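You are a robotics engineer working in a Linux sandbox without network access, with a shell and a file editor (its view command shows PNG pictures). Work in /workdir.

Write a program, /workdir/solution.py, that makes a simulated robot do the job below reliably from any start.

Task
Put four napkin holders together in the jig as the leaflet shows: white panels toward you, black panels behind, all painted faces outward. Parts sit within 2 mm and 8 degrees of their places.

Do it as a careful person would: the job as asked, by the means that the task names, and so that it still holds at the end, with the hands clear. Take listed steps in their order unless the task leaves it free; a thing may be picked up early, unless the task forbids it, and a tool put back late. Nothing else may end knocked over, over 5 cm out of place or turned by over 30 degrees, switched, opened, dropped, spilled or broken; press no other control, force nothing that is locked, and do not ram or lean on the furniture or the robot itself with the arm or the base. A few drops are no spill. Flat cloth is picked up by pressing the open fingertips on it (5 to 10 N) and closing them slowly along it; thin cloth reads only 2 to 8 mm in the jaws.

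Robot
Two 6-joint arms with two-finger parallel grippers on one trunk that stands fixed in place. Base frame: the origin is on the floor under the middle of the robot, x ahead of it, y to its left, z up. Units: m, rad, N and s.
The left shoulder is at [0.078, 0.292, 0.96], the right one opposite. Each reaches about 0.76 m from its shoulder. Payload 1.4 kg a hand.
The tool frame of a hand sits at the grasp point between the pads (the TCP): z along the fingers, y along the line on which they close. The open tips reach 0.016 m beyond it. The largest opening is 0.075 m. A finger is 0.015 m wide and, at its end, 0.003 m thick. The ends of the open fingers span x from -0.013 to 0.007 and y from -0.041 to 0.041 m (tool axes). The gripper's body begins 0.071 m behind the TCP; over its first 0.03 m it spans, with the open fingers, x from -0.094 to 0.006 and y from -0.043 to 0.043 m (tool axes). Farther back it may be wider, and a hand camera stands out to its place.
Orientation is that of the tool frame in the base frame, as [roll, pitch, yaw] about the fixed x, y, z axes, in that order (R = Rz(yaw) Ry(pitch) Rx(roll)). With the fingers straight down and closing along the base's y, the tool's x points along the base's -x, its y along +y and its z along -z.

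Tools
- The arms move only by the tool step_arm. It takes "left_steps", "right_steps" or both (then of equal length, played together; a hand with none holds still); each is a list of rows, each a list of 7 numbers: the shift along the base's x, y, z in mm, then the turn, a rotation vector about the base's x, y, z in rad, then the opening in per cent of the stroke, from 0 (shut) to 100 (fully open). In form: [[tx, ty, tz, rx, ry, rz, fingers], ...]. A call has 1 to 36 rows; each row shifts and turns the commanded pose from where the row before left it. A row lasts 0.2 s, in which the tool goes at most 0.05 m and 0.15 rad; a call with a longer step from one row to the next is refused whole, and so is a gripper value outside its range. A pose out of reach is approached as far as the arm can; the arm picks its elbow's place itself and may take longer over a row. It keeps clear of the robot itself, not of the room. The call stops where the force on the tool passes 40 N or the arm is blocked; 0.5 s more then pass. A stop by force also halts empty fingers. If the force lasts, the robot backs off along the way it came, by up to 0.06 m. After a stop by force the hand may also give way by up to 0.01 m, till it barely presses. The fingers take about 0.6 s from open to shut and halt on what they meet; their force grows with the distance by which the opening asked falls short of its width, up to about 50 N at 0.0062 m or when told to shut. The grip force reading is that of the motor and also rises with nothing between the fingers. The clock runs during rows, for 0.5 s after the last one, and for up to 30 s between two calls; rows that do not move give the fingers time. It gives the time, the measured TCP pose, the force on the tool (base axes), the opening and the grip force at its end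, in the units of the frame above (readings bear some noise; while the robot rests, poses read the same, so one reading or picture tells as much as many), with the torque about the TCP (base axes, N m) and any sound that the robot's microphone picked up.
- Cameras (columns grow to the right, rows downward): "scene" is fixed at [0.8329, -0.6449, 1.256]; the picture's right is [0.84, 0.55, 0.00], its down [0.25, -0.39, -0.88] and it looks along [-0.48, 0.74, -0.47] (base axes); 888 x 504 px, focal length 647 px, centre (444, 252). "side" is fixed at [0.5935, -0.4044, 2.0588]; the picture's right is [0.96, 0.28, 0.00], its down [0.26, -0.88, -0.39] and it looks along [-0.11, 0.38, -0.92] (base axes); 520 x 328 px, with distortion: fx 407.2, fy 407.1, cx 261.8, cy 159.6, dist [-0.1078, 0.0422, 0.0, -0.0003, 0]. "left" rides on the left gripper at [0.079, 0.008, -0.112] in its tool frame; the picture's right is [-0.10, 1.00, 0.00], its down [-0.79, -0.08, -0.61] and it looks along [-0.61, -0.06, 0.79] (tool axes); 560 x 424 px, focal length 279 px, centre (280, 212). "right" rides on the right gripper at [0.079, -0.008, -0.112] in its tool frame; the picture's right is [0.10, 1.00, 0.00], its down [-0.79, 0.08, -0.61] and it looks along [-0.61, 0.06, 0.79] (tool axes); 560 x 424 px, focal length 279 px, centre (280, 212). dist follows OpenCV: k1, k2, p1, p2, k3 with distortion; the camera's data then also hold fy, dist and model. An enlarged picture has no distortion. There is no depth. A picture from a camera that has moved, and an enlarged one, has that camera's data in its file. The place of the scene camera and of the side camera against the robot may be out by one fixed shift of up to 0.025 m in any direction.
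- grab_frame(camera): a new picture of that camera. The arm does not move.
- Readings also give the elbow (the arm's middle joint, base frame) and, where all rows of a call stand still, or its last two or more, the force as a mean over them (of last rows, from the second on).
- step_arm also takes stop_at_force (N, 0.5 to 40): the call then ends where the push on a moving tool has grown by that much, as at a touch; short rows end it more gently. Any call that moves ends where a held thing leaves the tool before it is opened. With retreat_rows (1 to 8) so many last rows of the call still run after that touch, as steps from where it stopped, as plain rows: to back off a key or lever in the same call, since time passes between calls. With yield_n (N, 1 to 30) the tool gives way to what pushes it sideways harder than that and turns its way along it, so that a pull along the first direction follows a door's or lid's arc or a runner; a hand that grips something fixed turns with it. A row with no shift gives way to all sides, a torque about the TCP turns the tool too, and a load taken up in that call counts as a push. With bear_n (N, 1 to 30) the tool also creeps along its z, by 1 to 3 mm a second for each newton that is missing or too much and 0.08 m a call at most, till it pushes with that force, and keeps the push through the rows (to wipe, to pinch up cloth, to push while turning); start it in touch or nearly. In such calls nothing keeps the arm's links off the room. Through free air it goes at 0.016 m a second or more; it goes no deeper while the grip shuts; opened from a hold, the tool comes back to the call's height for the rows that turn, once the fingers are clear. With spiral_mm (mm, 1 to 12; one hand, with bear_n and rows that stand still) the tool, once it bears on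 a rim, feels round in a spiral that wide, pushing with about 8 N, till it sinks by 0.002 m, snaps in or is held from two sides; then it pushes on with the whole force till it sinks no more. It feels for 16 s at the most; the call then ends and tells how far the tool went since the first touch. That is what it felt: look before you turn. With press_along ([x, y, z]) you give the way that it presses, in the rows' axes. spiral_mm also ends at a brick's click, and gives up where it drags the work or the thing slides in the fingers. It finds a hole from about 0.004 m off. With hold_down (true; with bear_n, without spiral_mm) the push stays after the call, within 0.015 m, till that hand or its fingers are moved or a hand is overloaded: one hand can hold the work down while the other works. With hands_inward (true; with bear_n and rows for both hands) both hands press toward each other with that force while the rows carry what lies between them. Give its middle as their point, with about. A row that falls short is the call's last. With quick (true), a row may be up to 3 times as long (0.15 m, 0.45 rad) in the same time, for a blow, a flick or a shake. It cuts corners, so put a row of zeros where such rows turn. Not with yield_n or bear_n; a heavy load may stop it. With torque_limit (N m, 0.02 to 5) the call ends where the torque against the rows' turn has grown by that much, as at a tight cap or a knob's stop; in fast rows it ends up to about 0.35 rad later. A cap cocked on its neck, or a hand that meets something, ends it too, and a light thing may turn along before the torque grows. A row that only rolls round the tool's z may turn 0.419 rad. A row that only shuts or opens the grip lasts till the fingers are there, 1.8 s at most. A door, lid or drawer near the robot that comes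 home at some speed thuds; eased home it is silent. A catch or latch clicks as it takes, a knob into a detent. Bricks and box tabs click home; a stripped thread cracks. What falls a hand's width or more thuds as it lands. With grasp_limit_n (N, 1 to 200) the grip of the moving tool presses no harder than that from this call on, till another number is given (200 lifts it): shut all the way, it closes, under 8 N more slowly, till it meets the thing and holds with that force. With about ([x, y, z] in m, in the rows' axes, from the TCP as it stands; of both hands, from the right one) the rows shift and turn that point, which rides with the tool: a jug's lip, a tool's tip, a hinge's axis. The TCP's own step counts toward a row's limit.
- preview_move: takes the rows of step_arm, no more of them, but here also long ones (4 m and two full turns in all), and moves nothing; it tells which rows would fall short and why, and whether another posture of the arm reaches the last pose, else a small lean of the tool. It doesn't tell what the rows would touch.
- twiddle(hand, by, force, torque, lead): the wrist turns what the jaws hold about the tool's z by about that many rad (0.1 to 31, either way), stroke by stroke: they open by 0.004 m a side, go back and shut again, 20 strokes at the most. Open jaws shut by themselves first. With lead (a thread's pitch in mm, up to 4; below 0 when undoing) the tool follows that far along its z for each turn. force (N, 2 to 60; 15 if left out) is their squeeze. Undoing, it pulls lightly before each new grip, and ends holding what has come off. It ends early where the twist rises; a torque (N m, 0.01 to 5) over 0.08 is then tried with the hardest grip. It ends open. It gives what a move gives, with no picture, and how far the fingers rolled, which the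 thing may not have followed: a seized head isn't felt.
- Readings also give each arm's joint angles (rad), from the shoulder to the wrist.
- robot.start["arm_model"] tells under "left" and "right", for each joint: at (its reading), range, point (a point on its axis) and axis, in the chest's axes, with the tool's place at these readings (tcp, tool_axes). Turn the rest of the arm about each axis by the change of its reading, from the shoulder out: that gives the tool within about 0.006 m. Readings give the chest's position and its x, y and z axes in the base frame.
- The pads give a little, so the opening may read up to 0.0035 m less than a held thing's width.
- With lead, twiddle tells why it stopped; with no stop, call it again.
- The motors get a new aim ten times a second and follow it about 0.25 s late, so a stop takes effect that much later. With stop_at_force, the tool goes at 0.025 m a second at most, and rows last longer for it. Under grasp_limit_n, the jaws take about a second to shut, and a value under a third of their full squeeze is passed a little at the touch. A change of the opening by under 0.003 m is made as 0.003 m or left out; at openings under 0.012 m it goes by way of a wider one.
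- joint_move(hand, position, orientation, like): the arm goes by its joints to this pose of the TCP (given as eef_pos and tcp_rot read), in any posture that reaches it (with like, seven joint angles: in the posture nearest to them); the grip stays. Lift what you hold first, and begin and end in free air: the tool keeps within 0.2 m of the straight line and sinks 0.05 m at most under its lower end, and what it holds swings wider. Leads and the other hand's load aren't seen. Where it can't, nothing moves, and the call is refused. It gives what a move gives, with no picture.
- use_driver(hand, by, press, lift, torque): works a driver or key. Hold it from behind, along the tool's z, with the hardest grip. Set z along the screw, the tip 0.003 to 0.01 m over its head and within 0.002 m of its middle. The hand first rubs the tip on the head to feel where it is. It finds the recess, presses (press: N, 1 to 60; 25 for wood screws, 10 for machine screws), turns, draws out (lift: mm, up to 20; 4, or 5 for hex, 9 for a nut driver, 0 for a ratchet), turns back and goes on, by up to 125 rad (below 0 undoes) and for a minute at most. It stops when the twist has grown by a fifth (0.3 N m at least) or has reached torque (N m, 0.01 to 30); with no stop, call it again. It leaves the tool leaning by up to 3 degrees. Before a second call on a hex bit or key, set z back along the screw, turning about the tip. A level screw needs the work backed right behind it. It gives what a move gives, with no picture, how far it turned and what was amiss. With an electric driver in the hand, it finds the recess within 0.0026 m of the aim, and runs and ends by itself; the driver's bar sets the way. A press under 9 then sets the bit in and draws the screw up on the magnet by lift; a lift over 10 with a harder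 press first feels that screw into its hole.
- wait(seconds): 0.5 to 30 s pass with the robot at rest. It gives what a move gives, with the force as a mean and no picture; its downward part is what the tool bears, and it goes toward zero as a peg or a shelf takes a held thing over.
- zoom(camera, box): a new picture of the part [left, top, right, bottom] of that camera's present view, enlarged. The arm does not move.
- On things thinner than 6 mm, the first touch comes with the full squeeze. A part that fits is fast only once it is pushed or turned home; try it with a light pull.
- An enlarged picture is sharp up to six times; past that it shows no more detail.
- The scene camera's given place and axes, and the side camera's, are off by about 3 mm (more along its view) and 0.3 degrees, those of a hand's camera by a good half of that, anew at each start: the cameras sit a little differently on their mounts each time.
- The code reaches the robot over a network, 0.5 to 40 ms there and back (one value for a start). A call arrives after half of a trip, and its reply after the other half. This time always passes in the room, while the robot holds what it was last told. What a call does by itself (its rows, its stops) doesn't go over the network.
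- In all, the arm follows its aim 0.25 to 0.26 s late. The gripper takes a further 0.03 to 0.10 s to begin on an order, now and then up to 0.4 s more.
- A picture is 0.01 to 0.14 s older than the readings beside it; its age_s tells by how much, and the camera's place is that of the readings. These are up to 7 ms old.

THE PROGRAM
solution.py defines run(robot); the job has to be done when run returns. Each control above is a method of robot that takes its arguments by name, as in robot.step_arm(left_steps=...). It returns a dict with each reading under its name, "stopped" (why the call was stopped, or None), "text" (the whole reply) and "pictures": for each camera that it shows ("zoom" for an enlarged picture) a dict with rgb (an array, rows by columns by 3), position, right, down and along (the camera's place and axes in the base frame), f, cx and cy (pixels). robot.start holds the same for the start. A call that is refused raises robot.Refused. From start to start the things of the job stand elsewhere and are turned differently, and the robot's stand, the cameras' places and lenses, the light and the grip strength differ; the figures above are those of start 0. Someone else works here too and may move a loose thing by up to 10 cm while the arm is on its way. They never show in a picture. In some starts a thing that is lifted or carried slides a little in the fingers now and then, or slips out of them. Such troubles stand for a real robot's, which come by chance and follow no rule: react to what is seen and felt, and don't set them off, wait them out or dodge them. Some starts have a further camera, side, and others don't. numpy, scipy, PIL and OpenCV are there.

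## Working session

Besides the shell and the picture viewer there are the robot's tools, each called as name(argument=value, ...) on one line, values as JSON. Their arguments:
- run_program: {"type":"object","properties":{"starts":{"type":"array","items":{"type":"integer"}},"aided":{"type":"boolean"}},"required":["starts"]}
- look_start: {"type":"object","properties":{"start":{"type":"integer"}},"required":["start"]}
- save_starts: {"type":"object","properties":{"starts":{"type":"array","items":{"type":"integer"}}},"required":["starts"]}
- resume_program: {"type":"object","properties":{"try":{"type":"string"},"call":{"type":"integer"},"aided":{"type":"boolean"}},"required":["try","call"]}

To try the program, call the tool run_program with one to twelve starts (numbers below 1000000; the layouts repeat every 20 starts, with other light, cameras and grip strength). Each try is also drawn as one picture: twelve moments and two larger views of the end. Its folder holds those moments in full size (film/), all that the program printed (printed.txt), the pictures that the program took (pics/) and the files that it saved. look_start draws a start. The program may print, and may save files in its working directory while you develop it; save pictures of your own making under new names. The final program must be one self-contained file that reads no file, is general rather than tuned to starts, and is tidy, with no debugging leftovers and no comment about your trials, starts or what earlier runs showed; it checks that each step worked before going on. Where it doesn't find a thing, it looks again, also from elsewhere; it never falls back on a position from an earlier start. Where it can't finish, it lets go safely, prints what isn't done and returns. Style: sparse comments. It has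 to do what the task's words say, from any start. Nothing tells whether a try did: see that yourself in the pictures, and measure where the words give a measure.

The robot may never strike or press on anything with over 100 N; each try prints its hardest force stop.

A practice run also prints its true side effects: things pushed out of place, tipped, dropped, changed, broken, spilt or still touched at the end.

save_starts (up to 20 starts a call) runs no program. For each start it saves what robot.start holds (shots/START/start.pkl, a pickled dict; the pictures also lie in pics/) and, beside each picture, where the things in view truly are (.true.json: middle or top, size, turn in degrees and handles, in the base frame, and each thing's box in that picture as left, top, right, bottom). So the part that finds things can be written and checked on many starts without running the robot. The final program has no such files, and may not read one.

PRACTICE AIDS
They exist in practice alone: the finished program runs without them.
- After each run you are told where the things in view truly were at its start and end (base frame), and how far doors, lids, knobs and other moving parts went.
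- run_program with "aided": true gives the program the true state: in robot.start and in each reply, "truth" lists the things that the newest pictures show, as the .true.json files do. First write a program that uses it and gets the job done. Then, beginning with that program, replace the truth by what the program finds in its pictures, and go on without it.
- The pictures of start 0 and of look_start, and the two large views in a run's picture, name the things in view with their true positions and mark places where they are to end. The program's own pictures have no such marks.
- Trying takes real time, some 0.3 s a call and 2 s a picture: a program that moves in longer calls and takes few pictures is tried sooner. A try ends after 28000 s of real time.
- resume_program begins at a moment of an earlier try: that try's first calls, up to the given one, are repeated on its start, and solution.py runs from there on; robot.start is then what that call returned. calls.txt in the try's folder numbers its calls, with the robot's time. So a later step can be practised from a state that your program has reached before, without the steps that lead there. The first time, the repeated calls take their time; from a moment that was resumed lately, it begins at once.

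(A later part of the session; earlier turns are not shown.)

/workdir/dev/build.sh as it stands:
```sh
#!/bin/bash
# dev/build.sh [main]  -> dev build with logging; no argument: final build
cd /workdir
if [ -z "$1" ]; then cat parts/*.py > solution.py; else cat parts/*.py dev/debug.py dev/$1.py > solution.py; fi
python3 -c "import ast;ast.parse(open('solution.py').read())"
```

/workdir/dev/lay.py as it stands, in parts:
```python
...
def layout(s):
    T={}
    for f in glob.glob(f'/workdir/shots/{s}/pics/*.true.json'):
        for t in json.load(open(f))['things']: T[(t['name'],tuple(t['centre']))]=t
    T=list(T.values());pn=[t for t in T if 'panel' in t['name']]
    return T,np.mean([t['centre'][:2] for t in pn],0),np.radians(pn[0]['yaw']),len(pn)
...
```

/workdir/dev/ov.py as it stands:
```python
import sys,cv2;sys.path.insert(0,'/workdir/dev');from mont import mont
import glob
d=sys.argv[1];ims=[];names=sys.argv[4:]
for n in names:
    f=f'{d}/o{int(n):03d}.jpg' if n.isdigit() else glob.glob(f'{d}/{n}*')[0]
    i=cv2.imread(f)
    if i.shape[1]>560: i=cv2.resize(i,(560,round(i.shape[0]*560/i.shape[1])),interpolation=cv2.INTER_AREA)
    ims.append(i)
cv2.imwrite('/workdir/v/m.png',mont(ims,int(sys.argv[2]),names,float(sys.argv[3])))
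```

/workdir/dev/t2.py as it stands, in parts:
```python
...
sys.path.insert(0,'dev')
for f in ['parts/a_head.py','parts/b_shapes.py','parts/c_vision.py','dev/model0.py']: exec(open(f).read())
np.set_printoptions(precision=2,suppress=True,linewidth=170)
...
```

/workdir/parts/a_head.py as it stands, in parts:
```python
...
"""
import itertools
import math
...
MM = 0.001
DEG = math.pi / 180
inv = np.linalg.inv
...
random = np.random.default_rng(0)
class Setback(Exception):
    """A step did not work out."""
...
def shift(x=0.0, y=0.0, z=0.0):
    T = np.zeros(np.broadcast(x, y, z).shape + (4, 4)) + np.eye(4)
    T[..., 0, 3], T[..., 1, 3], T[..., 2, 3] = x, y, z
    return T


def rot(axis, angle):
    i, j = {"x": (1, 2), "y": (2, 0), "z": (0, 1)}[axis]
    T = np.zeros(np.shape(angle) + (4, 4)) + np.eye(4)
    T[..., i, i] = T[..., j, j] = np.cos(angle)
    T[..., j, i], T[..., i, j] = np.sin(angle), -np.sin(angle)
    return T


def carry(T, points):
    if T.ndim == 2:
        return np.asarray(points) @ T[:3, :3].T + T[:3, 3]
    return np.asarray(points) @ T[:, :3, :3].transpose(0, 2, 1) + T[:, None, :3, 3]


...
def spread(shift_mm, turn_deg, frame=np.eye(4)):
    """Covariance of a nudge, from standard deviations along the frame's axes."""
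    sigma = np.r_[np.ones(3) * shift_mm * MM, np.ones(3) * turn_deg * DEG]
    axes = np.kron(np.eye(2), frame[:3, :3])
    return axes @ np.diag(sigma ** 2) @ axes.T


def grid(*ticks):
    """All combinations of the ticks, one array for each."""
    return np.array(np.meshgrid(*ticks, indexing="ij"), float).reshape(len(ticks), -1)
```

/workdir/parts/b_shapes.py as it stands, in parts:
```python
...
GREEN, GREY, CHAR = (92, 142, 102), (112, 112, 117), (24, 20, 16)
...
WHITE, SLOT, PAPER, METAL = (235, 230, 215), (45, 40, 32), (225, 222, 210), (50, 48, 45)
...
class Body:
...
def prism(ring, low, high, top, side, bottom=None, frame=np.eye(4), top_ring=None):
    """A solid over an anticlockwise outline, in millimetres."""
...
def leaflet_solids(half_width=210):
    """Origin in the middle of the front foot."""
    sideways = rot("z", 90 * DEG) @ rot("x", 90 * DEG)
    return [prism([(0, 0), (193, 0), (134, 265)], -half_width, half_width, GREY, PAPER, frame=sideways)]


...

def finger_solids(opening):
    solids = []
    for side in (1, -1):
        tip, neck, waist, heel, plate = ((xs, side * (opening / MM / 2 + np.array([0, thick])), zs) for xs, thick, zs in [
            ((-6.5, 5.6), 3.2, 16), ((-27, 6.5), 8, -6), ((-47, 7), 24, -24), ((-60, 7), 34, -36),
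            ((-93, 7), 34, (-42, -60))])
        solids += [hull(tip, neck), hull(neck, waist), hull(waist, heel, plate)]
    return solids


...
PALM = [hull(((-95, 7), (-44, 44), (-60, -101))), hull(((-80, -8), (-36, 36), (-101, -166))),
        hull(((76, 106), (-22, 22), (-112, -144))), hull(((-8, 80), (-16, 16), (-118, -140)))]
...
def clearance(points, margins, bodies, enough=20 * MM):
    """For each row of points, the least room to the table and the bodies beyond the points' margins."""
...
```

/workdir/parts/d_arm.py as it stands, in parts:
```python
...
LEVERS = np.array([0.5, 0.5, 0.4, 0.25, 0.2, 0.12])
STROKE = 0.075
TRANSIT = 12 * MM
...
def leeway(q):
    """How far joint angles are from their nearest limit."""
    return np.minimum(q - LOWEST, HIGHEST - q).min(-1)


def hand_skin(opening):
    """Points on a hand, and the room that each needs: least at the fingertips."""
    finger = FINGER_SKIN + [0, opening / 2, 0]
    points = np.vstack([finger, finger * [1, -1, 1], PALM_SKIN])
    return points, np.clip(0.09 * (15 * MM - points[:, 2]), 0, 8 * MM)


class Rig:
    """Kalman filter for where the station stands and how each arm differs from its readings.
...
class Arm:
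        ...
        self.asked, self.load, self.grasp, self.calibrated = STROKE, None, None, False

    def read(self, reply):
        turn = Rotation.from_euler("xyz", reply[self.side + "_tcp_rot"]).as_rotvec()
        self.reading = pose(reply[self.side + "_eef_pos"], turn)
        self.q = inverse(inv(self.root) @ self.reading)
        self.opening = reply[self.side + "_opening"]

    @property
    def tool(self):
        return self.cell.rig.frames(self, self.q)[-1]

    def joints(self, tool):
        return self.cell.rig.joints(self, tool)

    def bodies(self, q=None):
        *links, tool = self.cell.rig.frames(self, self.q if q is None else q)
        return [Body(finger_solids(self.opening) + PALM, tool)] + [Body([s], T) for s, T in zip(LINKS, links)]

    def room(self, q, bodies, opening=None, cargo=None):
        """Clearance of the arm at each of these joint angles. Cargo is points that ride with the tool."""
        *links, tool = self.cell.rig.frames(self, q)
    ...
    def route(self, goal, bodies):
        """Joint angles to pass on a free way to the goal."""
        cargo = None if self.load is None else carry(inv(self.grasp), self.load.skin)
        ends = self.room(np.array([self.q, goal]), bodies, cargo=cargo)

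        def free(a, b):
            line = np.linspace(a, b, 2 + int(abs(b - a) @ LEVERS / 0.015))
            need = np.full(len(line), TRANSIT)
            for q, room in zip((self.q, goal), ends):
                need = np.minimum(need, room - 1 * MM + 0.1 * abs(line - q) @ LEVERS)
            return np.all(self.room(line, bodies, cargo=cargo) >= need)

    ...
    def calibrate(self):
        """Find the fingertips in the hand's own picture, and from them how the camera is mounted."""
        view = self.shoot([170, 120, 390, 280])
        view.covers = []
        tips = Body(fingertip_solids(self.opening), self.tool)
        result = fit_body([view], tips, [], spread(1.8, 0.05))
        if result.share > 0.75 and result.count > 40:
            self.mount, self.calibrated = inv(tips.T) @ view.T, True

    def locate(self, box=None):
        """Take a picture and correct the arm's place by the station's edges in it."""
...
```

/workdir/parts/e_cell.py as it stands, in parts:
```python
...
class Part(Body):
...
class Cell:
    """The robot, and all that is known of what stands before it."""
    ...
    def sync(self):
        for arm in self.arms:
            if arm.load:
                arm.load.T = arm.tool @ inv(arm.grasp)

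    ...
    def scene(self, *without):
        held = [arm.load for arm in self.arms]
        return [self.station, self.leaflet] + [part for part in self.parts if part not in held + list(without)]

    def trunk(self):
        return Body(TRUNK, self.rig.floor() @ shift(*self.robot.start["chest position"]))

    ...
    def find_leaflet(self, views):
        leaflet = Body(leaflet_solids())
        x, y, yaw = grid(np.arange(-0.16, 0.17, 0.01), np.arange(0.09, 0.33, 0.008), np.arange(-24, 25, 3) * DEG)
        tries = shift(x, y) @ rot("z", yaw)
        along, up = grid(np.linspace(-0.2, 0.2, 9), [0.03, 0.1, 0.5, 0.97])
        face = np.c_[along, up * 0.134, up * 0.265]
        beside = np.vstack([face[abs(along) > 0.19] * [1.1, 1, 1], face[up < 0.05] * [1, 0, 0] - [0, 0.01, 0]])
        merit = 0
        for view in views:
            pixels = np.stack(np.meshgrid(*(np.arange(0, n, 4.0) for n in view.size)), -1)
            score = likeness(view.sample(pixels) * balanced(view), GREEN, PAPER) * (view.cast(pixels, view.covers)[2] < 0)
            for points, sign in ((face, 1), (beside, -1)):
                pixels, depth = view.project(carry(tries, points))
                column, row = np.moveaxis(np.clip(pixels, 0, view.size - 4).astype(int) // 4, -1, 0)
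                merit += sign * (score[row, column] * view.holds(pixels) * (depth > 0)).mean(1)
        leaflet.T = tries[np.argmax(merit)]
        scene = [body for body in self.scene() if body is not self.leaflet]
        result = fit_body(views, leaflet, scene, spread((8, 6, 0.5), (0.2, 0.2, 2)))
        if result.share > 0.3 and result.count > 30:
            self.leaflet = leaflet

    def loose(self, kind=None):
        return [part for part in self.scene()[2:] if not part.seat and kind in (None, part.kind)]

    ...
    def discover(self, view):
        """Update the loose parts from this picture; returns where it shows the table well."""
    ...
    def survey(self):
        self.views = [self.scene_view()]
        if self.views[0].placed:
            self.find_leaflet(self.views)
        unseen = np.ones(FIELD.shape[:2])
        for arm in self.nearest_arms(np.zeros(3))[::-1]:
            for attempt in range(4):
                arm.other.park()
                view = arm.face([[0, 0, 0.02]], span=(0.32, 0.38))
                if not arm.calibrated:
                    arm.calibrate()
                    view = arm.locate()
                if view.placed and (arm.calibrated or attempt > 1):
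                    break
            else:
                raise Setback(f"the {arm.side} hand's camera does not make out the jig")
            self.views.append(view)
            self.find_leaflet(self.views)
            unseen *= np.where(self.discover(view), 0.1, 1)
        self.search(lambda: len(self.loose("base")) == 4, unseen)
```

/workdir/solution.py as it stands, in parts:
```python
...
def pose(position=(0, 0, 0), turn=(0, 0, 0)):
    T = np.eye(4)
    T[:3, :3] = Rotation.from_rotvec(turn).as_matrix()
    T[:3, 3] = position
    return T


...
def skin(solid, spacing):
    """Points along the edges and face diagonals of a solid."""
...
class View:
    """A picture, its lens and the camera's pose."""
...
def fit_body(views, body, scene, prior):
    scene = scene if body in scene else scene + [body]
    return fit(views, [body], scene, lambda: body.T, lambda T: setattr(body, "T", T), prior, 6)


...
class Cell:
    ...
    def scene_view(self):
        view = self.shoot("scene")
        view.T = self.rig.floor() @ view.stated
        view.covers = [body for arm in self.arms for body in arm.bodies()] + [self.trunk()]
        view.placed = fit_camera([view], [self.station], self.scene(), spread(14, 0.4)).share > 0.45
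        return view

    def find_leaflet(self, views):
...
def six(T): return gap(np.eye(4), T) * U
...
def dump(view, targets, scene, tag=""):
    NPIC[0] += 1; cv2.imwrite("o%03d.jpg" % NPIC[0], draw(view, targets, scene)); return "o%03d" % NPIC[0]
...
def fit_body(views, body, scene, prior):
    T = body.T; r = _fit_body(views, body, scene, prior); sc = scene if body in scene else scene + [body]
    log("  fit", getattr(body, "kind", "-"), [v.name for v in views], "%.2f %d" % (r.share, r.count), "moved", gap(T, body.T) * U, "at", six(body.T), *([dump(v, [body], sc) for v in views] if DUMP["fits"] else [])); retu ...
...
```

run_program(starts=[1,8,19])

```text
start 1: the program ran to its end; ended at 91 s after 35 calls; force stops 0; side effects: none; picture: runs/009_start1/film.png
truly, at the start (base frame, m): white panel middle [0.393, -0.07, 0.783], turned -90.0 degrees; white panel middle [0.441, -0.07, 0.783], turned -90.0 degrees; white panel middle [0.489, -0.07, 0.783], turned -90.0 degrees; white panel middle [0.537, -0.07, 0.783], turned -90.0 degrees; white base middle [0.411, -0.213, 0.759], turned 137.0 degrees; white base middle [0.588, -0.099, 0.743], turned 98.0 degrees; black panel middle [0.392, -0.53, 0.783], turned -90.0 degrees; black panel middle [0.44, -0.53, 0.783], turned -90.0 degrees; black panel middle [0.488, -0.53, 0.783], turned -90.0 degrees; black panel middle [0.536, -0.53, 0.783], turned -90.0 degrees; white base middle [0.311, -0.54, 0.743], turned -111.0 degrees; white base middle [0.512, -0.364, 0.759], turned -156.0 degrees
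truly, at the end (base frame, m): white panel middle [0.393, -0.07, 0.783], turned -90.0 degrees; white panel middle [0.441, -0.07, 0.783], turned -90.0 degrees; white panel middle [0.489, -0.07, 0.783], turned -90.0 degrees; white panel middle [0.537, -0.07, 0.783], turned -90.0 degrees; white base middle [0.411, -0.213, 0.759], turned 137.0 degrees; white base middle [0.588, -0.099, 0.743], turned 98.0 degrees; black panel middle [0.392, -0.53, 0.783], turned -90.0 degrees; black panel middle [0.44, -0.53, 0.783], turned -90.0 degrees; black panel middle [0.488, -0.53, 0.783], turned -90.0 degrees; black panel middle [0.536, -0.53, 0.783], turned -90.0 degrees; white base middle [0.311, -0.54, 0.743], turned -111.0 degrees; white base middle [0.512, -0.364, 0.759], turned -156.0 degrees; leaflet middle [0.738, -0.4, 0.873], turned -95.0 degrees
4 bases; leaflet [146. 176.  -5.] [True, True] 6 views; cpu 6

start 8: the program ran to its end; ended at 82 s after 40 calls; force stops 0; side effects: none; picture: runs/009_start8/film.png
truly, at the start (base frame, m): white panel middle [0.221, 0.193, 0.783], turned -45.0 degrees; white panel middle [0.255, 0.227, 0.783], turned -45.0 degrees; white panel middle [0.289, 0.261, 0.783], turned -45.0 degrees; white panel middle [0.323, 0.295, 0.783], turned -45.0 degrees; white base middle [0.307, 0.067, 0.757], turned -162.0 degrees; white base middle [0.303, 0.396, 0.743], turned -46.0 degrees; black panel middle [0.546, -0.133, 0.783], turned -45.0 degrees; black panel middle [0.58, -0.099, 0.783], turned -45.0 degrees; black panel middle [0.614, -0.065, 0.783], turned -45.0 degrees; black panel middle [0.648, -0.031, 0.783], turned -45.0 degrees; white base middle [0.443, 0.033, 0.759], turned 170.0 degrees;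 white base middle [0.731, -0.106, 0.757], turned -145.0 degrees; leaflet middle [0.591, 0.261, 0.873], turned -50.0 degrees
truly, at the end (base frame, m): white panel middle [0.221, 0.193, 0.783], turned -45.0 degrees; white panel middle [0.255, 0.227, 0.783], turned -45.0 degrees; white panel middle [0.289, 0.261, 0.783], turned -45.0 degrees; white panel middle [0.323, 0.295, 0.783], turned -45.0 degrees; white base middle [0.307, 0.067, 0.757], turned -162.0 degrees; white base middle [0.303, 0.396, 0.743], turned -46.0 degrees; black panel middle [0.546, -0.133, 0.783], turned -45.0 degrees; black panel middle [0.58, -0.099, 0.783], turned -45.0 degrees; black panel middle [0.614, -0.065, 0.783], turned -45.0 degrees; black panel middle [0.648, -0.031, 0.783], turned -45.0 degrees; white base middle [0.443, 0.033, 0.759], turned 170.0 degrees; white base middle [0.731, -0.106, 0.757], turned -145.0 degrees; leaflet middle [0.591, 0.261, 0.873], turned -50.0 degrees
4 bases; leaflet [-23. 144.  -5.] [False, True] 5 views; cpu 4

start 19: the program ran to its end; ended at 81 s after 37 calls; force stops 0; side effects: none; picture: runs/009_start19/film.png
truly, at the start (base frame, m): white panel middle [0.257, 0.158, 0.783], turned -45.0 degrees; white panel middle [0.291, 0.192, 0.783], turned -45.0 degrees; white panel middle [0.325, 0.226, 0.783], turned -45.0 degrees; white panel middle [0.358, 0.26, 0.783], turned -45.0 degrees; white base middle [0.436, 0.117, 0.759], turned -99.0 degrees; white base middle [0.238, 0.344, 0.758], turned -47.0 degrees; black panel middle [0.582, -0.168, 0.783], turned -45.0 degrees; black panel middle [0.616, -0.134, 0.783], turned -45.0 degrees; black panel middle [0.649, -0.1, 0.783], turned -45.0 degrees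; black panel middle [0.683, -0.066, 0.783], turned -45.0 degrees; white base middle [0.495, -0.075, 0.759], turned 173.0 degrees; white base middle [0.803, -0.261, 0.751], turned 69.0 degrees; leaflet middle [0.582, 0.251, 0.873], turned -37.0 degrees
truly, at the end (base frame, m): white panel middle [0.257, 0.158, 0.783], turned -45.0 degrees; white panel middle [0.291, 0.192, 0.783], turned -45.0 degrees; white panel middle [0.325, 0.226, 0.783], turned -45.0 degrees; white panel middle [0.358, 0.26, 0.783], turned -45.0 degrees; white base middle [0.436, 0.117, 0.759], turned -99.0 degrees; white base middle [0.238, 0.344, 0.758], turned -47.0 degrees; black panel middle [0.582, -0.168, 0.783], turned -45.0 degrees; black panel middle [0.616, -0.134, 0.783], turned -45.0 degrees; black panel middle [0.649, -0.1, 0.783], turned -45.0 degrees; black panel middle [0.683, -0.066, 0.783], turned -45.0 degrees; white base middle [0.495, -0.075, 0.759], turned 173.0 degrees; white base middle [0.803, -0.261, 0.751], turned 69.0 degrees; leaflet middle [0.582, 0.251, 0.873], turned -37.0 degrees
4 bases; leaflet [-53. 131.   8.] [False, True] 5 views; cpu 4
```

```bash
cd /workdir; sed -e 's/  */ /g' runs/009_start8/log.txt | cut -c1-150; grep -E "fit -" runs/009_start1/log.txt | tail -5 | sed -e 's/  */ /g'| cut -c1-150; ls runs/009_start8/pics/*.png | xargs -n1 basename | tr '\n' ' '; python3 dev/ov.py runs/009_start8 4 .6 $(cd runs/009_start8; ls pics/*zoom.png pics/0[1-9]*left.png| head -8)
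```

```text
 0.0 c0 fit - ['start'] 0.77 629 moved [-1.09 -3.03 8.92 0.19 -0.09 -0.14] at [-1.09 -3.03 8.92 0.19 -0.09 -0.14]
 0.0 c0 fit - ['start'] 0.78 635 moved [ 0.03 0.01 -0.02 0.02 -0. -0. ] at [-1.06 -3.02 8.9 0.21 -0.1 -0.14]
 0.0 c1 cam s1 0.76 314 [ 0.64 0.17 -7.97 -0.17 0.1 -0.01] 
 0.0 c1 fit - ['s1'] 0.43 59 moved [-14.04 5.51 0.95 0.28 0.02 -4.24] at [-24.04 151.51 0.95 0.28 0.02 -4.24]
 17.0 c6 cam r6 0.82 247 [-9.22 13.05 -7.62 2.06 -4.26 0.39] 
 17.0 c7 fit - ['r7z'] 0.64 57 moved [-2.98 -0.91 2.66 -0. 0. 0. ] at [ 17. -48.96 229.59 -30.92 -166.22 -27.78]
 17.0 c8 cam r8 0.83 251 [ 0.17 -0.39 0.08 0.01 0.02 0.05] 
 20.0 c11 cam r11 0.84 221 [-2.08 -0.62 0.46 0.07 0.1 0.33] 
 20.0 c12 fit - ['r12z'] 0.81 72 moved [-2.66 -0.79 3.28 0. 0. 0. ] at [ 21.26 -73.01 243.55 -36.85 -158.85 -24.08]
 20.0 c13 cam r13 0.73 190 [-0.8 -0.84 0.39 0.1 0.09 0.04] 
 20.0 c13 fit - ['s1', 'r13'] 0.47 100 moved [-22.75 5.34 0.52 0.05 0.3 -1.35] at [-22.75 143.34 0.52 0.04 0.3 -4.35]
 20.0 c13 fit base ['r13'] 1.00 60 moved [ 1.26 0.16 -1.78 0.35 -0.36 0.11] at [ 41.45 -27.49 19.72 0.23 -0.45 35.11]
 20.0 c13 fit base ['r13'] 1.00 60 moved [ 0.01 0. -0.09 0.1 -0.07 -0.01] at [ 41.46 -27.48 19.63 0.31 -0.55 35.1 ]
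 20.0 c13 fit base ['r13'] 0.93 93 moved [-1.33 -2.35 -0.06 10.34 -5.77 -1.82] at [ -77.89 -100.05 21.44 5.92 -10.97 62.93]
 20.0 c13 fit base ['r13'] 0.91 91 moved [ 0.08 0.09 0.42 0.64 -0.91 -0.28] at [-77.81 -99.96 21.86 5.96 -12.15 62.66]
 40.4 c19 cam l19 0.95 336 [ 7.97 1.92 4.28 1.91 -1.28 -1.08] 
 40.4 c20 fit - ['l20z'] 0.43 35 moved [ 0.18 2.48 -3.42 -0. 0. -0. ] at [ -33.45 33.09 213.42 -159.61 77.33 -26.84]
 40.4 c21 cam l21 0.96 343 [ 0.26 0.15 0.27 -0.17 0.02 -0.02] 
 42.8 c24 cam l24 0.92 342 [ 0.38 -1.01 -0.01 -0.08 -0.06 -0.12] 
 42.8 c25 fit - ['l25z'] 0.64 52 moved [-0.12 2.48 -3.9 0. -0. -0. ] at [-41.84 22.17 208.77 160.84 -73.05 24.23]
 42.8 c26 cam l26 0.92 344 [ 0.13 -0.22 0.13 0.05 0.03 0.01] 
 44.8 c28 cam l28 0.90 290 [ 0.43 -0.54 0.84 0.01 -0.1 -0.18] 
 44.8 c29 fit - ['l29z'] 0.70 57 moved [-0.37 2.28 -3.87 -0.01 0. -0.01] at [-36.56 31.32 218.24 160.57 -65.73 23.16]
 44.8 c30 cam l30 0.90 290 [ 0.21 -0.05 0.01 -0. 0.03 0. ] 
 44.8 c30 fit - ['s1', 'r13', 'l30'] 0.51 136 moved [-2.63 -2.27 0.18 -0.03 0.1 -1.6 ] at [-22.63 143.73 0.18 -0.03 0.1 -4.6 ]
 44.8 c30 fit base ['l30'] 0.99 81 moved [-1.74 -0.42 2.33 -1.48 -0.62 0.05] at [ 39.72 -27.9 21.96 -1.31 -0.7 35.16]
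 44.8 c30 fit base ['l30'] 0.87 69 moved [-1.88 0.26 0.29 0.89 1.24 0.66] at [-79.69 -99.7 22.15 7.51 -11.5 63.14]
 66.9 c36 cam r36 0.74 195 [-1.01 1.44 1.93 0.31 0.59 0.31] 
 66.9 c36 fit base ['r36'] 0.00 0 moved [0. 0. 0. 0. 0. 0.] at [ 39.72 -27.9 21.96 -1.31 -0.7 35.16]
 66.9 c36 fit base ['r36'] 0.00 0 moved [0. 0. 0. 0. 0. 0.] at [ 39.72 -27.9 21.96 -1.31 -0.7 35.16]
 66.9 c36 fit base ['r36'] 0.00 0 moved [0. 0. 0. 0. 0. 0.] at [-79.69 -99.7 22.15 7.51 -11.5 63.14]
 66.9 c36 fit base ['r36'] 0.00 0 moved [0. 0. 0. 0. 0. 0.] at [-79.69 -99.7 22.15 7.51 -11.5 63.14]
 66.9 c36 fit base ['r36'] 1.00 71 moved [ 1.92 2.48 -3.9 1.44 23.48 3.55] at [342.3 78.54 16.6 16.69 19.2 77.42]
 66.9 c36 fit base ['r36'] 1.00 86 moved [ 0.1 -1.3 1.59 -0.65 0.31 0.24] at [342.4 77.24 18.19 16.33 19.93 77.49]
 81.7 c40 cam l40 0.83 316 [-2.83 -3.7 0.18 -0.8 -1.41 0.09] 
 81.7 c40 fit base ['l40'] 0.00 0 moved [0. 0. 0. 0. 0. 0.] at [ 39.72 -27.9 21.96 -1.31 -0.7 35.16]
 81.7 c40 fit base ['l40'] 0.00 0 moved [0. 0. 0. 0. 0. 0.] at [ 39.72 -27.9 21.96 -1.31 -0.7 35.16]
 81.7 c40 fit base ['l40'] 0.80 48 moved [ 0.51 -1.39 1. -0.11 1.03 0.51] at [ -79.18 -101.09 23.15 8.04 -10.49 63.57]
 81.7 c40 fit base ['l40'] 0.00 0 moved [0. 0. 0. 0. 0. 0.] at [342.4 77.24 18.19 16.33 19.93 77.49]
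 81.7 c40 fit base ['l40'] 0.00 0 moved [0. 0. 0. 0. 0. 0.] at [342.4 77.24 18.19 16.33 19.93 77.49]
 81.7 c40 fit base ['l40'] 1.00 69 moved [-1.03 -0.49 2.03 0.52 0.86 -0.59] at [-315.59 128.74 7.53 0.52 0.86 -0.59]
 81.7 c40 fit base ['l40'] 1.00 69 moved [ 0.02 -0.07 0.22 -0.1 0.2 0.06] at [-315.56 128.67 7.75 0.41 1.06 -0.53]
 23.7 c9 fit - ['l9z'] 0.46 39 moved [-0.06 -0.39 -1.93 -0.01 0.01 0.01] at [-114.3 -7.94 194.57 91.23 143.34 45.27]
 28.2 c14 fit - ['l14z'] 0.88 74 moved [ 0.07 -0.47 -1.91 -0. 0.01 0.01] at [-104.59 -45.04 197.04 98.38 127.97 45.36]
 28.2 c15 fit - ['s3', 'l15'] 0.48 56 moved [-4.34 10.95 0.51 0.08 -0.1 -2.13] at [ 95.66 172.95 0.51 0.09 -0.09 -8.13]
 49.1 c21 fit - ['r21z'] 0.87 73 moved [ 1.6 -0.31 -2.17 -0.01 0. 0.02] at [ 33.42 -45.12 220.2 -49.85 -162.84 -3.11]
 49.1 c22 fit - ['s3', 'l15', 'r22'] 0.32 44 moved [ 6.41 5.62 -0.35 -0.15 0.16 -1.79] at [146.41 175.62 -0.35 -0.15 0.16 -4.79]
000_left.png 000_right.png 000_scene.png 000_side.png 001_scene.png 007_right.png 008_zoom.png 009_right.png 013_right.png 014_zoom.png 015_right.png 023_left.png 024_zoom.png 025_left.png 028_left.png 029_zoom.png 030_left.png 033_left.png 034_zoom.png 035_left.png 043_right.png 049_left.png 
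```

View /workdir/v/m.png

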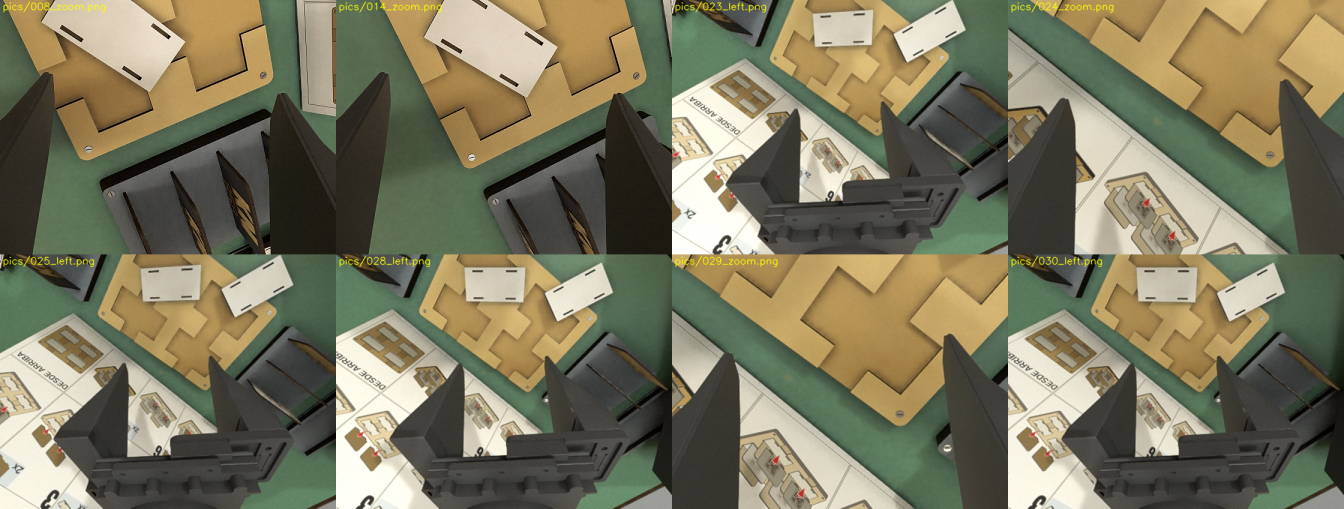

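```bash
cd /workdir; python3 - <<'E'
s=open('parts/d_arm.py').read()
s=s.replace('''result = fit_body([view], tips, [], spread(1.8, 0.05))
        if result.share > 0.75''','''result = fit_body([view], tips, self.cell.scene(), spread(2.2, 0.05))
        if result.share > 0.7''')
s=s.replace('''        cargo = None if self.load is None else carry(inv(self.grasp), self.load.skin)
''','''        cargo = self.cargo
''').replace('''    def joints(self, tool):
        return self.cell''','''    @property
    def cargo(self):
        return None if self.load is None else carry(inv(self.grasp), self.load.skin)

    def joints(self, tool):
        return self.cell''')
s=s.replace('''        cargo = self.cargo
        for k, room in zip(order, self.room(q[order], obstacles, cargo=cargo)):''','''        for k, room in zip(order, self.room(q[order], obstacles, cargo=self.cargo)):''')
s=s.replace("finger_solids(self.opening)","finger_solids(round(self.opening, 3))")
open('parts/d_arm.py','w').write(s)
s=open('parts/a_head.py').read()
s=s.replace("import itertools","import functools\nimport itertools")
open('parts/a_head.py','w').write(s)
s=open('parts/b_shapes.py').read()
s=s.replace("def finger_solids","@functools.cache\ndef finger_solids")
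s=s.replace('''    return [prism([(0, 0), (193, 0), (134, 265)], -half_width, half_width, GREY, PAPER, frame=sideways)]
''','''    wedge = prism([(0, 0), (193, 0), (134, 265)], -half_width, half_width, GREEN, PAPER, GREEN, sideways)
    wedge.edges = wedge.edges[np.any(wedge.edges[:, 2:] == 2, axis=1)]
    return [wedge]
''')
open('parts/b_shapes.py','w').write(s)
s=open('parts/e_cell.py').read()
s=s.replace("        leaflet = Body(leaflet_solids())\n","").replace("[0.03, 0.1, 0.5, 0.97]","[0.03, 0.1, 0.2, 0.35, 0.6]")
a=s.index('        leaflet.T = tries[');b=s.index('    def loose(')
s=s[:a]+'''        scene, most = [body for body in self.scene() if body is not self.leaflet], 30
        for T in (tries[np.argmax(merit)], self.leaflet.T):
            leaflet = Body(leaflet_solids(), T)
            result = fit_body(views, leaflet, scene, spread((12, 6, 0.5), (0.2, 0.2, 2)))
            if result.share > 0.4 and result.count > most:
                self.leaflet, most = leaflet, result.count

'''+s[b:]
s=s.replace('''                if not arm.calibrated:
                    arm.calibrate()
                    view = arm.locate()
''','''                if view.placed and not arm.calibrated:
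                    self.discover(view)
                    arm.calibrate()
                    view = arm.locate()
''')
open('parts/e_cell.py','w').write(s)
E
cat > parts/f_plan.py <<'E'

# ---------------------------------------------------------------- choosing grips

WIDTH = {"base": 0.05, "white": 0.003, "black": 0.003}
HALF_TURN = rot("z", math.pi)


class Grips:
    """Tool poses in a part's frame, the width that they hold, and what speaks against each."""

    def __init__(self, poses, width, cost):
        self.poses, self.width, self.cost = poses, width, cost
        self.opening = min(width + 0.011, STROKE)

    def where(self, chosen):
        return Grips(self.poses[chosen], self.width, self.cost[chosen])


def edge_grips():
    """Across a lying base, with the fingertips just short of its underside."""
    along, tilt, cant, flip = grid(np.array([0, 4, -4, 15, -15, 28, -28, 36, -36, 42, -42]) * MM,
                                   np.arange(-52, 53, 6.5) * DEG, np.array([0, 9, -9, 18, -18]) * DEG, [0, math.pi])
    height = -4.7 * MM + 6.3 * MM * abs(np.sin(tilt)) - 22 * MM * abs(np.sin(cant))
    poses = shift(along, 0, height) @ rot("x", cant) @ rot("z", flip) @ rot("y", math.pi + tilt) @ shift(z=-0.016)
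    return Grips(poses, 0.05, tilt ** 2 + 20 * abs(along) + 8 * abs(cant))


def face_grips():
    """On the faces of a panel, from all round its rim."""
    rim = np.array([(x, z) for x in (-38, -26, -13, 0, 13, 26, 38) for z in (11, 57)]
                   + [(x, z) for x in (-38, 38) for z in (26, 42)]) * MM
    spot, tilt, flip = grid(range(len(rim)), np.arange(-180, 180, 7.5) * DEG, [0, math.pi])
    x, z = rim[spot.astype(int)].T
    poses = shift(x, 0, z) @ rot("y", math.pi + tilt) @ rot("z", flip)
    tips, roots = (carry(poses, [[0, 0, depth]])[:, 0] - [0, 0, 0.0344] for depth in (0.016, -0.024))
    fits = (abs(tips[:, 0]) < 0.044) & (abs(tips[:, 2]) < 0.028) & ((abs(roots[:, 0]) > 0.05) | (abs(roots[:, 2]) > 0.0344))
    return Grips(poses, 0.003, 0.5 * tilt ** 2 + 15 * abs(x)).where(fits)


GRIPS = {"base": edge_grips(), "white": face_grips(), "black": face_grips()}


class Place:
    """Where a part belongs: a pocket of the jig, or a pair of slots in the base that lies in a pocket."""

    def __init__(self, kind, T, pocket=None):
        self.kind, self.local, self.pocket, self.part = kind, T, pocket, None

    @property
    def T(self):
        if self.pocket is None:
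            return self.local
        return (self.pocket.part.T if self.pocket.part else self.pocket.local) @ self.local

    def variants(self):
        return [self.T, self.T @ HALF_TURN] if self.kind == "base" else [self.T]


def rise(kind):
    """How far a part is lifted before it travels."""
    return 0.045 if kind == "base" else 0.095


def effort(arm, tools, opening, lift, bodies):
    """Cost of working at each tool pose and rising from it; infinite where the arm cannot."""
    q = arm.joints(shift(z=np.array([0, 0.15, 0.5, 1]) * lift)[:, None] @ tools)
    margin = leeway(q).min(0)
    able = np.flatnonzero(margin > 0)
    for level in q:
        if len(able):
            able = able[arm.room(level[able], bodies, opening) > -0.4 * MM]
    cost = np.full(len(tools), np.inf)
    cost[able] = 0.15 / (margin[able] + 0.05)
    return cost


class Planner:
    def __init__(self, cell):
        self.cell = cell

    def surroundings(self, *without):
        return self.cell.scene(*without) + [self.cell.trunk()]

    def picking(self, arm, part, grips):
        cost = effort(arm, part.T @ grips.poses, grips.opening, rise(part.kind), self.surroundings(part))
        return cost + grips.cost

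    def placing(self, arm, place, grips, part):
        """Cost of setting a part in its place with each grip, for each way round."""
        cost = np.array([effort(arm, T @ grips.poses, grips.opening - 0.003, rise(place.kind), self.surroundings(part))
                         for T in place.variants()])
        steady = (abs(grips.poses[:, 0, 3]) < 0.031) & (grips.poses[:, 2, 2] < -0.6)
        return np.where(steady, cost + grips.cost, np.inf)

    def blocked(self, place, part):
        others = [other for other in self.cell.loose() if other is not part]
        column = np.vstack([carry(shift(z=z) @ place.T, part.skin) for z in (0, 0.006, 0.012)])
        return clearance(column[None], 0, others)[0] < 3 * MM

    def fetch(self, part, places):
        """The cheapest way to pick a part up: its cost, the arm and the grip. Grips that can set it in come first."""
        grips, options = GRIPS[part.kind], []
        for arm in self.cell.arms:
            cost = self.picking(arm, part, grips)
            able = np.flatnonzero(np.isfinite(cost))
            if not len(able):
                continue
            onward = np.full(len(able), 20.0 if part.kind == "base" or self.setters(arm.other, places[0], part) else 40)
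            for place in places:
                if not self.blocked(place, part):
                    onward = np.minimum(onward, self.placing(arm, place, grips.where(able), part).min(0))
            best = np.argmin(cost[able] + onward)
            options.append((cost[able[best]] + onward[best], arm, grips.poses[able[best]]))
        return min(options, key=lambda option: option[0], default=None)

    def setters(self, arm, place, part, count=40):
        """The grips with which this arm can set a part in its place."""
        grips = GRIPS[part.kind]
        cost = self.placing(arm, place, grips, part).min(0)
        order = np.argsort(cost)[:min(count, np.isfinite(cost).sum())]
        return Grips(grips.poses[order], grips.width, cost[order]) if len(order) else None

    def resting_spot(self, arm, pockets):
        """A tool pose that lays the held base on free table, whence it can be taken to a pocket."""
        part, bodies = arm.load, self.surroundings()
        x, y, yaw = grid(np.arange(-0.42, 0.43, 0.03), np.arange(-0.16, 0.17, 0.025), np.arange(0, 360, 15) * DEG)
        spots = shift(x, y, 0.0055) @ rot("z", yaw)
        rim = carry(spots, part.skin * [1, 1, 0] + [0, 0, 0.004])
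        spots = spots[(rim[..., 1].min(1) > -0.195) & (clearance(rim, 0, bodies) > 9 * MM)]
        closing = arm.grasp[:3, 1] * np.sign(arm.grasp[1, 1])
        grasp = rot("x", -math.atan2(closing[2], closing[1])) @ arm.grasp
        lowest = carry(grasp, np.vstack([hand_skin(0.061)[0], arm.cargo]))[:, 2].min()
        grasp = shift(z=-0.005 - lowest) @ grasp
        cost = effort(arm, spots @ grasp, 0.061, 0.045, bodies)
        spots, cost = spots[np.isfinite(cost)], cost[np.isfinite(cost)]
        onward = np.full(len(spots), np.inf)
        for taker in self.cell.arms:
            for grips in filter(None, (self.setters(taker, pocket, part, 4) for pocket in pockets)):
                for grip, extra in zip(grips.poses, grips.cost):
                    onward = np.minimum(onward, effort(taker, spots @ grip, grips.opening + 0.008, 0.045, bodies) + extra)
        if not np.isfinite(onward).any():
            raise Setback("no free spot to lay a base on")
        return spots[np.argmin(cost + onward)] @ grasp

    @staticmethod
    def apart(grasp, grips, part):
        """Which grips keep a second hand clear of the one that holds the part, also on its way in."""
        first = Body(finger_solids(0.024) + PALM, shift(z=1) @ grasp)
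        points, margins = hand_skin(0.026)
        tools = shift(z=1) @ grips.poses
        room = [clearance(carry(tools @ shift(z=-back), points), margins + 4 * MM, [first]) for back in (0, 0.02, 0.045)]
        return np.min(room, axis=0)

    def meeting(self, giver, place):
        """Where the giver should hold its part out, and the grip with which the other hand takes it."""
        taker, part, floor = giver.other, giver.load, self.cell.rig.floor()
        grips = self.setters(taker, place, part)
        if grips is None:
            grips, final = GRIPS[part.kind], self.setters(giver, place, part)
            if final is None:
                raise Setback("neither hand reaches the place")
            spare = np.max([self.apart(grip, grips, part) for grip in final.poses[:3]], axis=0)
            grips = Grips(grips.poses, grips.width, -100 * spare).where(spare > 2 * MM)
        spare = self.apart(giver.grasp, grips, part)
        grips = Grips(grips.poses, grips.width, grips.cost - 100 * spare).where(spare > 0)
        grips = grips.where(np.argsort(grips.cost + random.uniform(0, 0.3, len(grips.cost)))[:40])

        count = 6000
        poses = shift(*carry(floor, random.uniform((0.28, -0.15, 0.9), (0.5, 0.15, 1.03), (count, 3))).T)
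        poses[:, :3, :3] = Rotation.random(count, random).as_matrix()
        ways = shift(z=np.array([0, -0.05]))[:, None]
        own = leeway(giver.joints(poses @ giver.grasp @ ways)).min(0)
        keep = (own > 0.15) & (poses[:, 1, 3] > -0.16)
        poses, own = poses[keep], own[keep]
        q = giver.joints(poses @ giver.grasp)
        tools = poses[:, None] @ grips.poses
        other = leeway(taker.joints(tools @ ways[:, None])).min(0)
        cost = 0.3 / np.maximum(other, 1e-3) + grips.cost + (0.3 / own + abs(q - giver.q) @ LEVERS + 4 * poses[:, 2, 3])[:, None]
        bodies = self.surroundings()
        for i, k in zip(*np.unravel_index(np.argsort(cost, axis=None)[:200], cost.shape)):
            way = taker.joints(tools[i, k] @ ways[:, 0])
            if (other[i, k] > 0.1 and giver.room(q[i, None], bodies, cargo=giver.cargo)[0] > TRANSIT
                    and taker.room(way, bodies + giver.bodies(q[i])[1:]).min() > 1.5 * TRANSIT):
                return q[i], grips.poses[k]
        raise Setback("the hands find no way to meet")
E
cat > dev/t_plan.py <<'E'
import sys,pickle,os,glob;sys.path.insert(0,'/workdir');os.chdir('/workdir/tmp')
import solution as M
from solution import *
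class R: pass
def world(f):
    s=int(f.split('start')[-1].split('/')[0])%20
    r=R();r.start=pickle.load(open(f'/workdir/shots/{s}/start.pkl','rb'));c=Cell(r);W=pickle.load(open(f,'rb'))
    c.rig=Rig(W['station'],False);c.rig.state=W['state'];c.leaflet=Body(leaflet_solids(),W['leaflet'])
    c.parts+=[Part(k,T) for k,T in W['parts'] if k=='base']
    for a in c.arms: a.q=a.rest
    return s,c
def gs(G):
    tip=carry(G,[0,0,.016]);return 'x%3.0f tilt%4.0f cant%3.0f f%d'%(tip[0]*1000,math.atan2(G[0,2],-G[2,2])/DEG,math.asin(G[2,1])/DEG,G[1,1]<0)
if __name__=='__main__':
  print({k:len(g.poses) for k,g in GRIPS.items()})
  for f in sorted(glob.glob(sys.argv[1])):
    s,c=world(f);P=Planner(c);pk=[Place('base',shift(x,y,.0177)) for y in(.046,-.046) for x in(-.064,.064)]
    for p in c.loose('base'):
        t=time.time();o=P.fetch(p,pk);print(s,six(p.T).round(0),o and ('%.1f'%o[0],o[1].side,gs(o[2])),'%.1fs'%(time.time()-t))
    c.parts=[p for p in c.parts if p.kind!='base']
    for pl in pk: pl.part=Part('base',pl.T);pl.part.seat=pl;c.parts.append(pl.part)
    for row in(0,2):
      for kind in('black','white'):
        for po in pk[row:row+2]:
            pl=Place(kind,shift(y=.02)@HALF_TURN if kind=='black' else shift(y=-.02),po);t=time.time()
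            p=max(c.loose(kind),key=lambda p:p.T[1,3]);o=P.fetch(p,[pl]);out=[kind,o and ('%.1f'%o[0],o[1].side,gs(o[2]))]
            if o and o[0]>=20:
                a=o[1];a.load=p;a.grasp=o[2];a.opening=.003
                for n in range(1+(o[0]>=40)):
                    try:q,g=P.meeting(a,pl)
                    except Setback as e: out.append(str(e));break
                    a.q=q;c.sync();out+=[a.other.side,gs(g),'z%.0f'%(g[2,3]*1e3),'lee %.2f %.2f'%(leeway(q),leeway(a.other.joints(p.T@g)))];a.load=None;a.q=a.rest;a=a.other;a.q=a.joints(p.T@g);a.load=p;a.grasp=g;a.opening=.003
                for a in c.arms:a.load=None;a.q=a.rest
            p.T=pl.T;p.seat=pl;print('  ',*out,'%.1fs'%(time.time()-t))
E
dev/build.sh main_survey; python3 dev/t_plan.py '/workdir/runs/009_start*/world.pkl'
```

```text
{'base': 1870, 'white': 596, 'black': 596}
1 [ 63.  47.  24.  -0.  -0. 114.] ('0.5', 'right', 'x  0 tilt   7 cant  0 f0') 0.3s
1 [-87. -54.  21.  -0.  -0.  47.] ('0.4', 'right', 'x  0 tilt   0 cant  0 f0') 0.7s
1 [ 240. -154.    7.   -0.    1.  159.] ('0.4', 'right', 'x  0 tilt  -0 cant  0 f1') 0.3s
1 [-200.  122.    8.    1.   -0.    8.] None 0.1s
   black ('1.2', 'right', 'x  8 tilt  30 cant  0 f0') 0.1s
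   black ('1.4', 'right', 'x  2 tilt   7 cant  0 f0') 0.1s
   white ('1.1', 'right', 'x -8 tilt -30 cant -0 f1') 0.1s
   white ('1.0', 'right', 'x -4 tilt -15 cant -0 f1') 0.1s
   black ('0.7', 'right', 'x  4 tilt  15 cant  0 f0') 0.1s
   black ('0.7', 'right', 'x  2 tilt   7 cant  0 f0') 0.1s
   white ('0.7', 'right', 'x -4 tilt -15 cant -0 f1') 0.1s
   white ('0.8', 'right', 'x -2 tilt  -7 cant -0 f1') 0.1s
19 [ 99. -68.  27.  -1.  -0.  38.] ('0.7', 'right', 'x  0 tilt  13 cant  0 f0') 0.5s
19 [-77.  25.  24.   1.   1. 126.] ('0.5', 'left', 'x  0 tilt  -7 cant  0 f1') 0.7s
19 [452.  18.  15.  10.   7. 114.] None 0.0s
19 [-375.   45.   23.    1.   -0.   -2.] ('1.4', 'left', 'x  0 tilt  20 cant  0 f0') 0.3s
   black ('41.5', 'left', 'x-24 tilt  60 cant  0 f0') right x 34 tilt 150 cant  0 f1 z11 lee 0.30 0.14 the hands find no way to meet 0.6s
   black ('41.3', 'left', 'x-12 tilt  60 cant  0 f0') right x 30 tilt 165 cant  0 f0 z11 lee 0.63 0.58 the hands find no way to meet 0.6s
   white ('0.5', 'left', 'x  4 tilt  15 cant  0 f0') 0.1s
   white ('0.9', 'left', 'x  8 tilt  30 cant  0 f0') 0.0s
   black ('20.9', 'right', 'x 14 tilt  60 cant  0 f0') the hands find no way to meet 0.1s
   black ('20.6', 'right', 'x 11 tilt  45 cant  0 f0') the hands find no way to meet 0.1s
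   white ('0.6', 'left', 'x  4 tilt  15 cant  0 f0') 0.1s
   white ('1.8', 'left', 'x 34 tilt  30 cant  0 f0') 0.1s
8 [ 40. -28.  22.  -1.  -1.  35.] ('0.5', 'left', 'x  0 tilt  13 cant  0 f0') 0.4s
8 [ -79. -101.   23.    8.  -10.   64.] ('0.4', 'left', 'x  0 tilt   7 cant  0 f0') 1.0s
8 [342.  77.  18.  16.  20.  77.] None 0.0s
8 [-316.  129.    8.    0.    1.   -1.] ('1.0', 'left', 'x  0 tilt   6 cant  0 f1') 0.3s
   black ('41.0', 'left', 'x 14 tilt  60 cant  0 f0') the hands find no way to meet 0.7s
   black ('40.8', 'left', 'x 14 tilt  60 cant  0 f0') right x-34 tilt 165 cant  0 f0 z11 lee 0.71 0.26 the hands find no way to meet 0.7s
   white ('0.5', 'left', 'x  4 tilt  15 cant  0 f0') 0.1s
   white ('0.8', 'left', 'x  6 tilt  23 cant  0 f0') 0.0s
   black ('21.2', 'right', 'x  1 tilt  60 cant  0 f0') the hands find no way to meet 0.1s
   black ('20.6', 'right', 'x 11 tilt  45 cant  0 f0') the hands find no way to meet 0.1s
   white ('0.6', 'left', 'x  2 tilt   7 cant  0 f0') 0.1s
   white ('20.3', 'left', 'x  0 tilt   0 cant  0 f0') the hands find no way to meet 0.1s
```

```bash
cd /workdir; cat > dev/mkworld.py <<'E'
import sys,pickle,os,glob;sys.path.insert(0,'/workdir');os.chdir('/workdir/tmp')
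import solution as M
from solution import *
from lay import layout
class R: pass
for s in range(20):
    r=R();r.start=pickle.load(open(f'/workdir/shots/{s}/start.pkl','rb'));c=Cell(r);T,C,yaw,_=layout(s);S=shift(*C,.74)@rot('z',yaw)
    c.rig=Rig(S,False);c.shoot=lambda *a:View(r.start['pictures']['scene']);parts=[]
    for t in T:
        if 'base' not in t['name']: continue
        p=carry(inv(S),t['centre']);best=None;P=Part('base',None);sk=skin(P.solids[0],.003)
        for th in np.arange(0,360,3)*DEG:
            A=pose((0,0,0),np.array([np.cos(th),np.sin(th),0])*t['tilt']*DEG)
            X=shift(*p)@rot('z',t['yaw']*DEG-yaw-math.atan2(A[1,0],A[0,0]))@A@shift(z=.00275)
            k=clearance(carry(X,sk)[None],0,[c.station])[0]
            if best is None or k>best[0]: best=(k,X)
        parts.append(('base',best[1]));c.parts.append(Part('base',best[1]))
    v=c.scene_view();c.find_leaflet([v])
    os.makedirs(f'w_start{s}',exist_ok=True);print(s,six(c.leaflet.T)[[0,1,5]].round(),end=' ')
    pickle.dump(dict(parts=parts,leaflet=c.leaflet.T,station=S,state=c.rig.state),open(f'w_start{s}/world.pkl','wb'))
E
python3 dev/mkworld.py; cat > dev/t_bases.py <<'E'
from t_plan import *
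for s in range(20):
    s,c=world(f'/workdir/tmp/w_start{s}/world.pkl');P=Planner(c);pk=[Place('base',shift(x,y,.0177)) for y in(.046,-.046) for x in(-.064,.064)]
    for p in c.loose('base'):
        o=P.fetch(p,pk)
        if not o or o[0]>2: print(s,six(p.T).round(0),o and ('%.1f'%o[0],o[1].side,gs(o[2])))
E
echo; python3 dev/t_bases.py
```

```text
0 [ 89. 228.   7.] 1 [ 91. 186.  -4.] 2 [ 47. 163.  -7.] 3 [ -2. 210.  15.] 4 [  0. 110.   0.] 5 [  0. 110.   0.] 6 [  0. 110.   0.] 7 [  0. 110.   0.] 8 [-26. 153.  -4.] 9 [-17. 203.  -3.] 10 [-58. 234.   6.] 11 [ 17. 116.  -8.] 12 [  0. 110.   0.] 13 [  0. 110.   0.] 14 [  0. 110.   0.] 15 [ 41. 196. -17.] 16 [  6. 209.   1.] 17 [  0. 110.   0.] 18 [ -6. 187.  -5.] 19 [  8. 115.  -2.] 
0 [ 266. -157.    6.    0.    0.   15.] ('20.3', 'right', 'x  0 tilt  13 cant  0 f0')
1 [-201.  124.    6.   -0.   -0. -172.] None
2 [-295.  131.    6.    0.    0.   22.] ('2.2', 'left', 'x -4 tilt  46 cant  0 f0')
2 [425. -72.  19.  14.   2. -43.] None
4 [ 274. -163.    6.    0.    0.  148.] ('20.4', 'right', 'x  0 tilt  -7 cant  0 f1')
6 [ 349.  -70.   19.  -14.   10. -173.] ('22.1', 'right', 'x  0 tilt -33 cant  9 f1')
7 [-363.  138.    6.    0.    0.  -22.] None
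7 [-375.   47.   21.    0.    0.   -2.] ('20.4', 'left', 'x  0 tilt  20 cant  0 f0')
7 [393. 126.  14.  -6.  -8. -79.] ('23.5', 'right', 'x 42 tilt -52 cant -9 f1')
8 [343.  77.  20. -21.  18. -99.] ('23.7', 'right', 'x 42 tilt -52 cant -9 f1')
9 [134.  47.  22.   0.   0. -80.] None
10 [ 350. -105.   13.   -5.   24. -154.] ('22.1', 'right', 'x-15 tilt -33 cant -9 f1')
11 [ -73.  124.    6.   -0.   -0. -177.] None
11 [397.  40.  17.  13. -12. -96.] None
12 [447. -42.  15.   0.  11.  -2.] None
13 [-111.  106.   19.  -12.   12.   85.] ('21.0', 'left', 'x-28 tilt  33 cant  0 f0')
13 [ 372. -124.    8.    1.   -2.   63.] ('20.4', 'right', 'x  0 tilt  26 cant  0 f0')
14 [467. -17.   6.   0.   0.  86.] None
15 [427. -91.  18.  13.   5. -24.] None
16 [-134.  -17.   22.    0.    0.  -90.] ('21.2', 'left', 'x 28 tilt   0 cant  0 f0')
16 [-304.  126.    6.    0.    0.  -12.] ('20.3', 'left', 'x  0 tilt   6 cant  0 f1')
16 [  77. -160.    6.    0.    0.  -72.] ('20.2', 'right', 'x  0 tilt -13 cant  0 f1')
17 [ 266. -138.    6.    0.    0.  152.] ('20.4', 'right', 'x  0 tilt  -0 cant  0 f1')
17 [404.   3.  19. -14. -11. 106.] ('21.9', 'right', 'x-28 tilt  52 cant  0 f0')
18 [-288.  159.    6.    0.    0.   44.] ('21.9', 'left', 'x 28 tilt  46 cant  0 f0')
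19 [453.  18.  14.  11.   7. 114.] None
```

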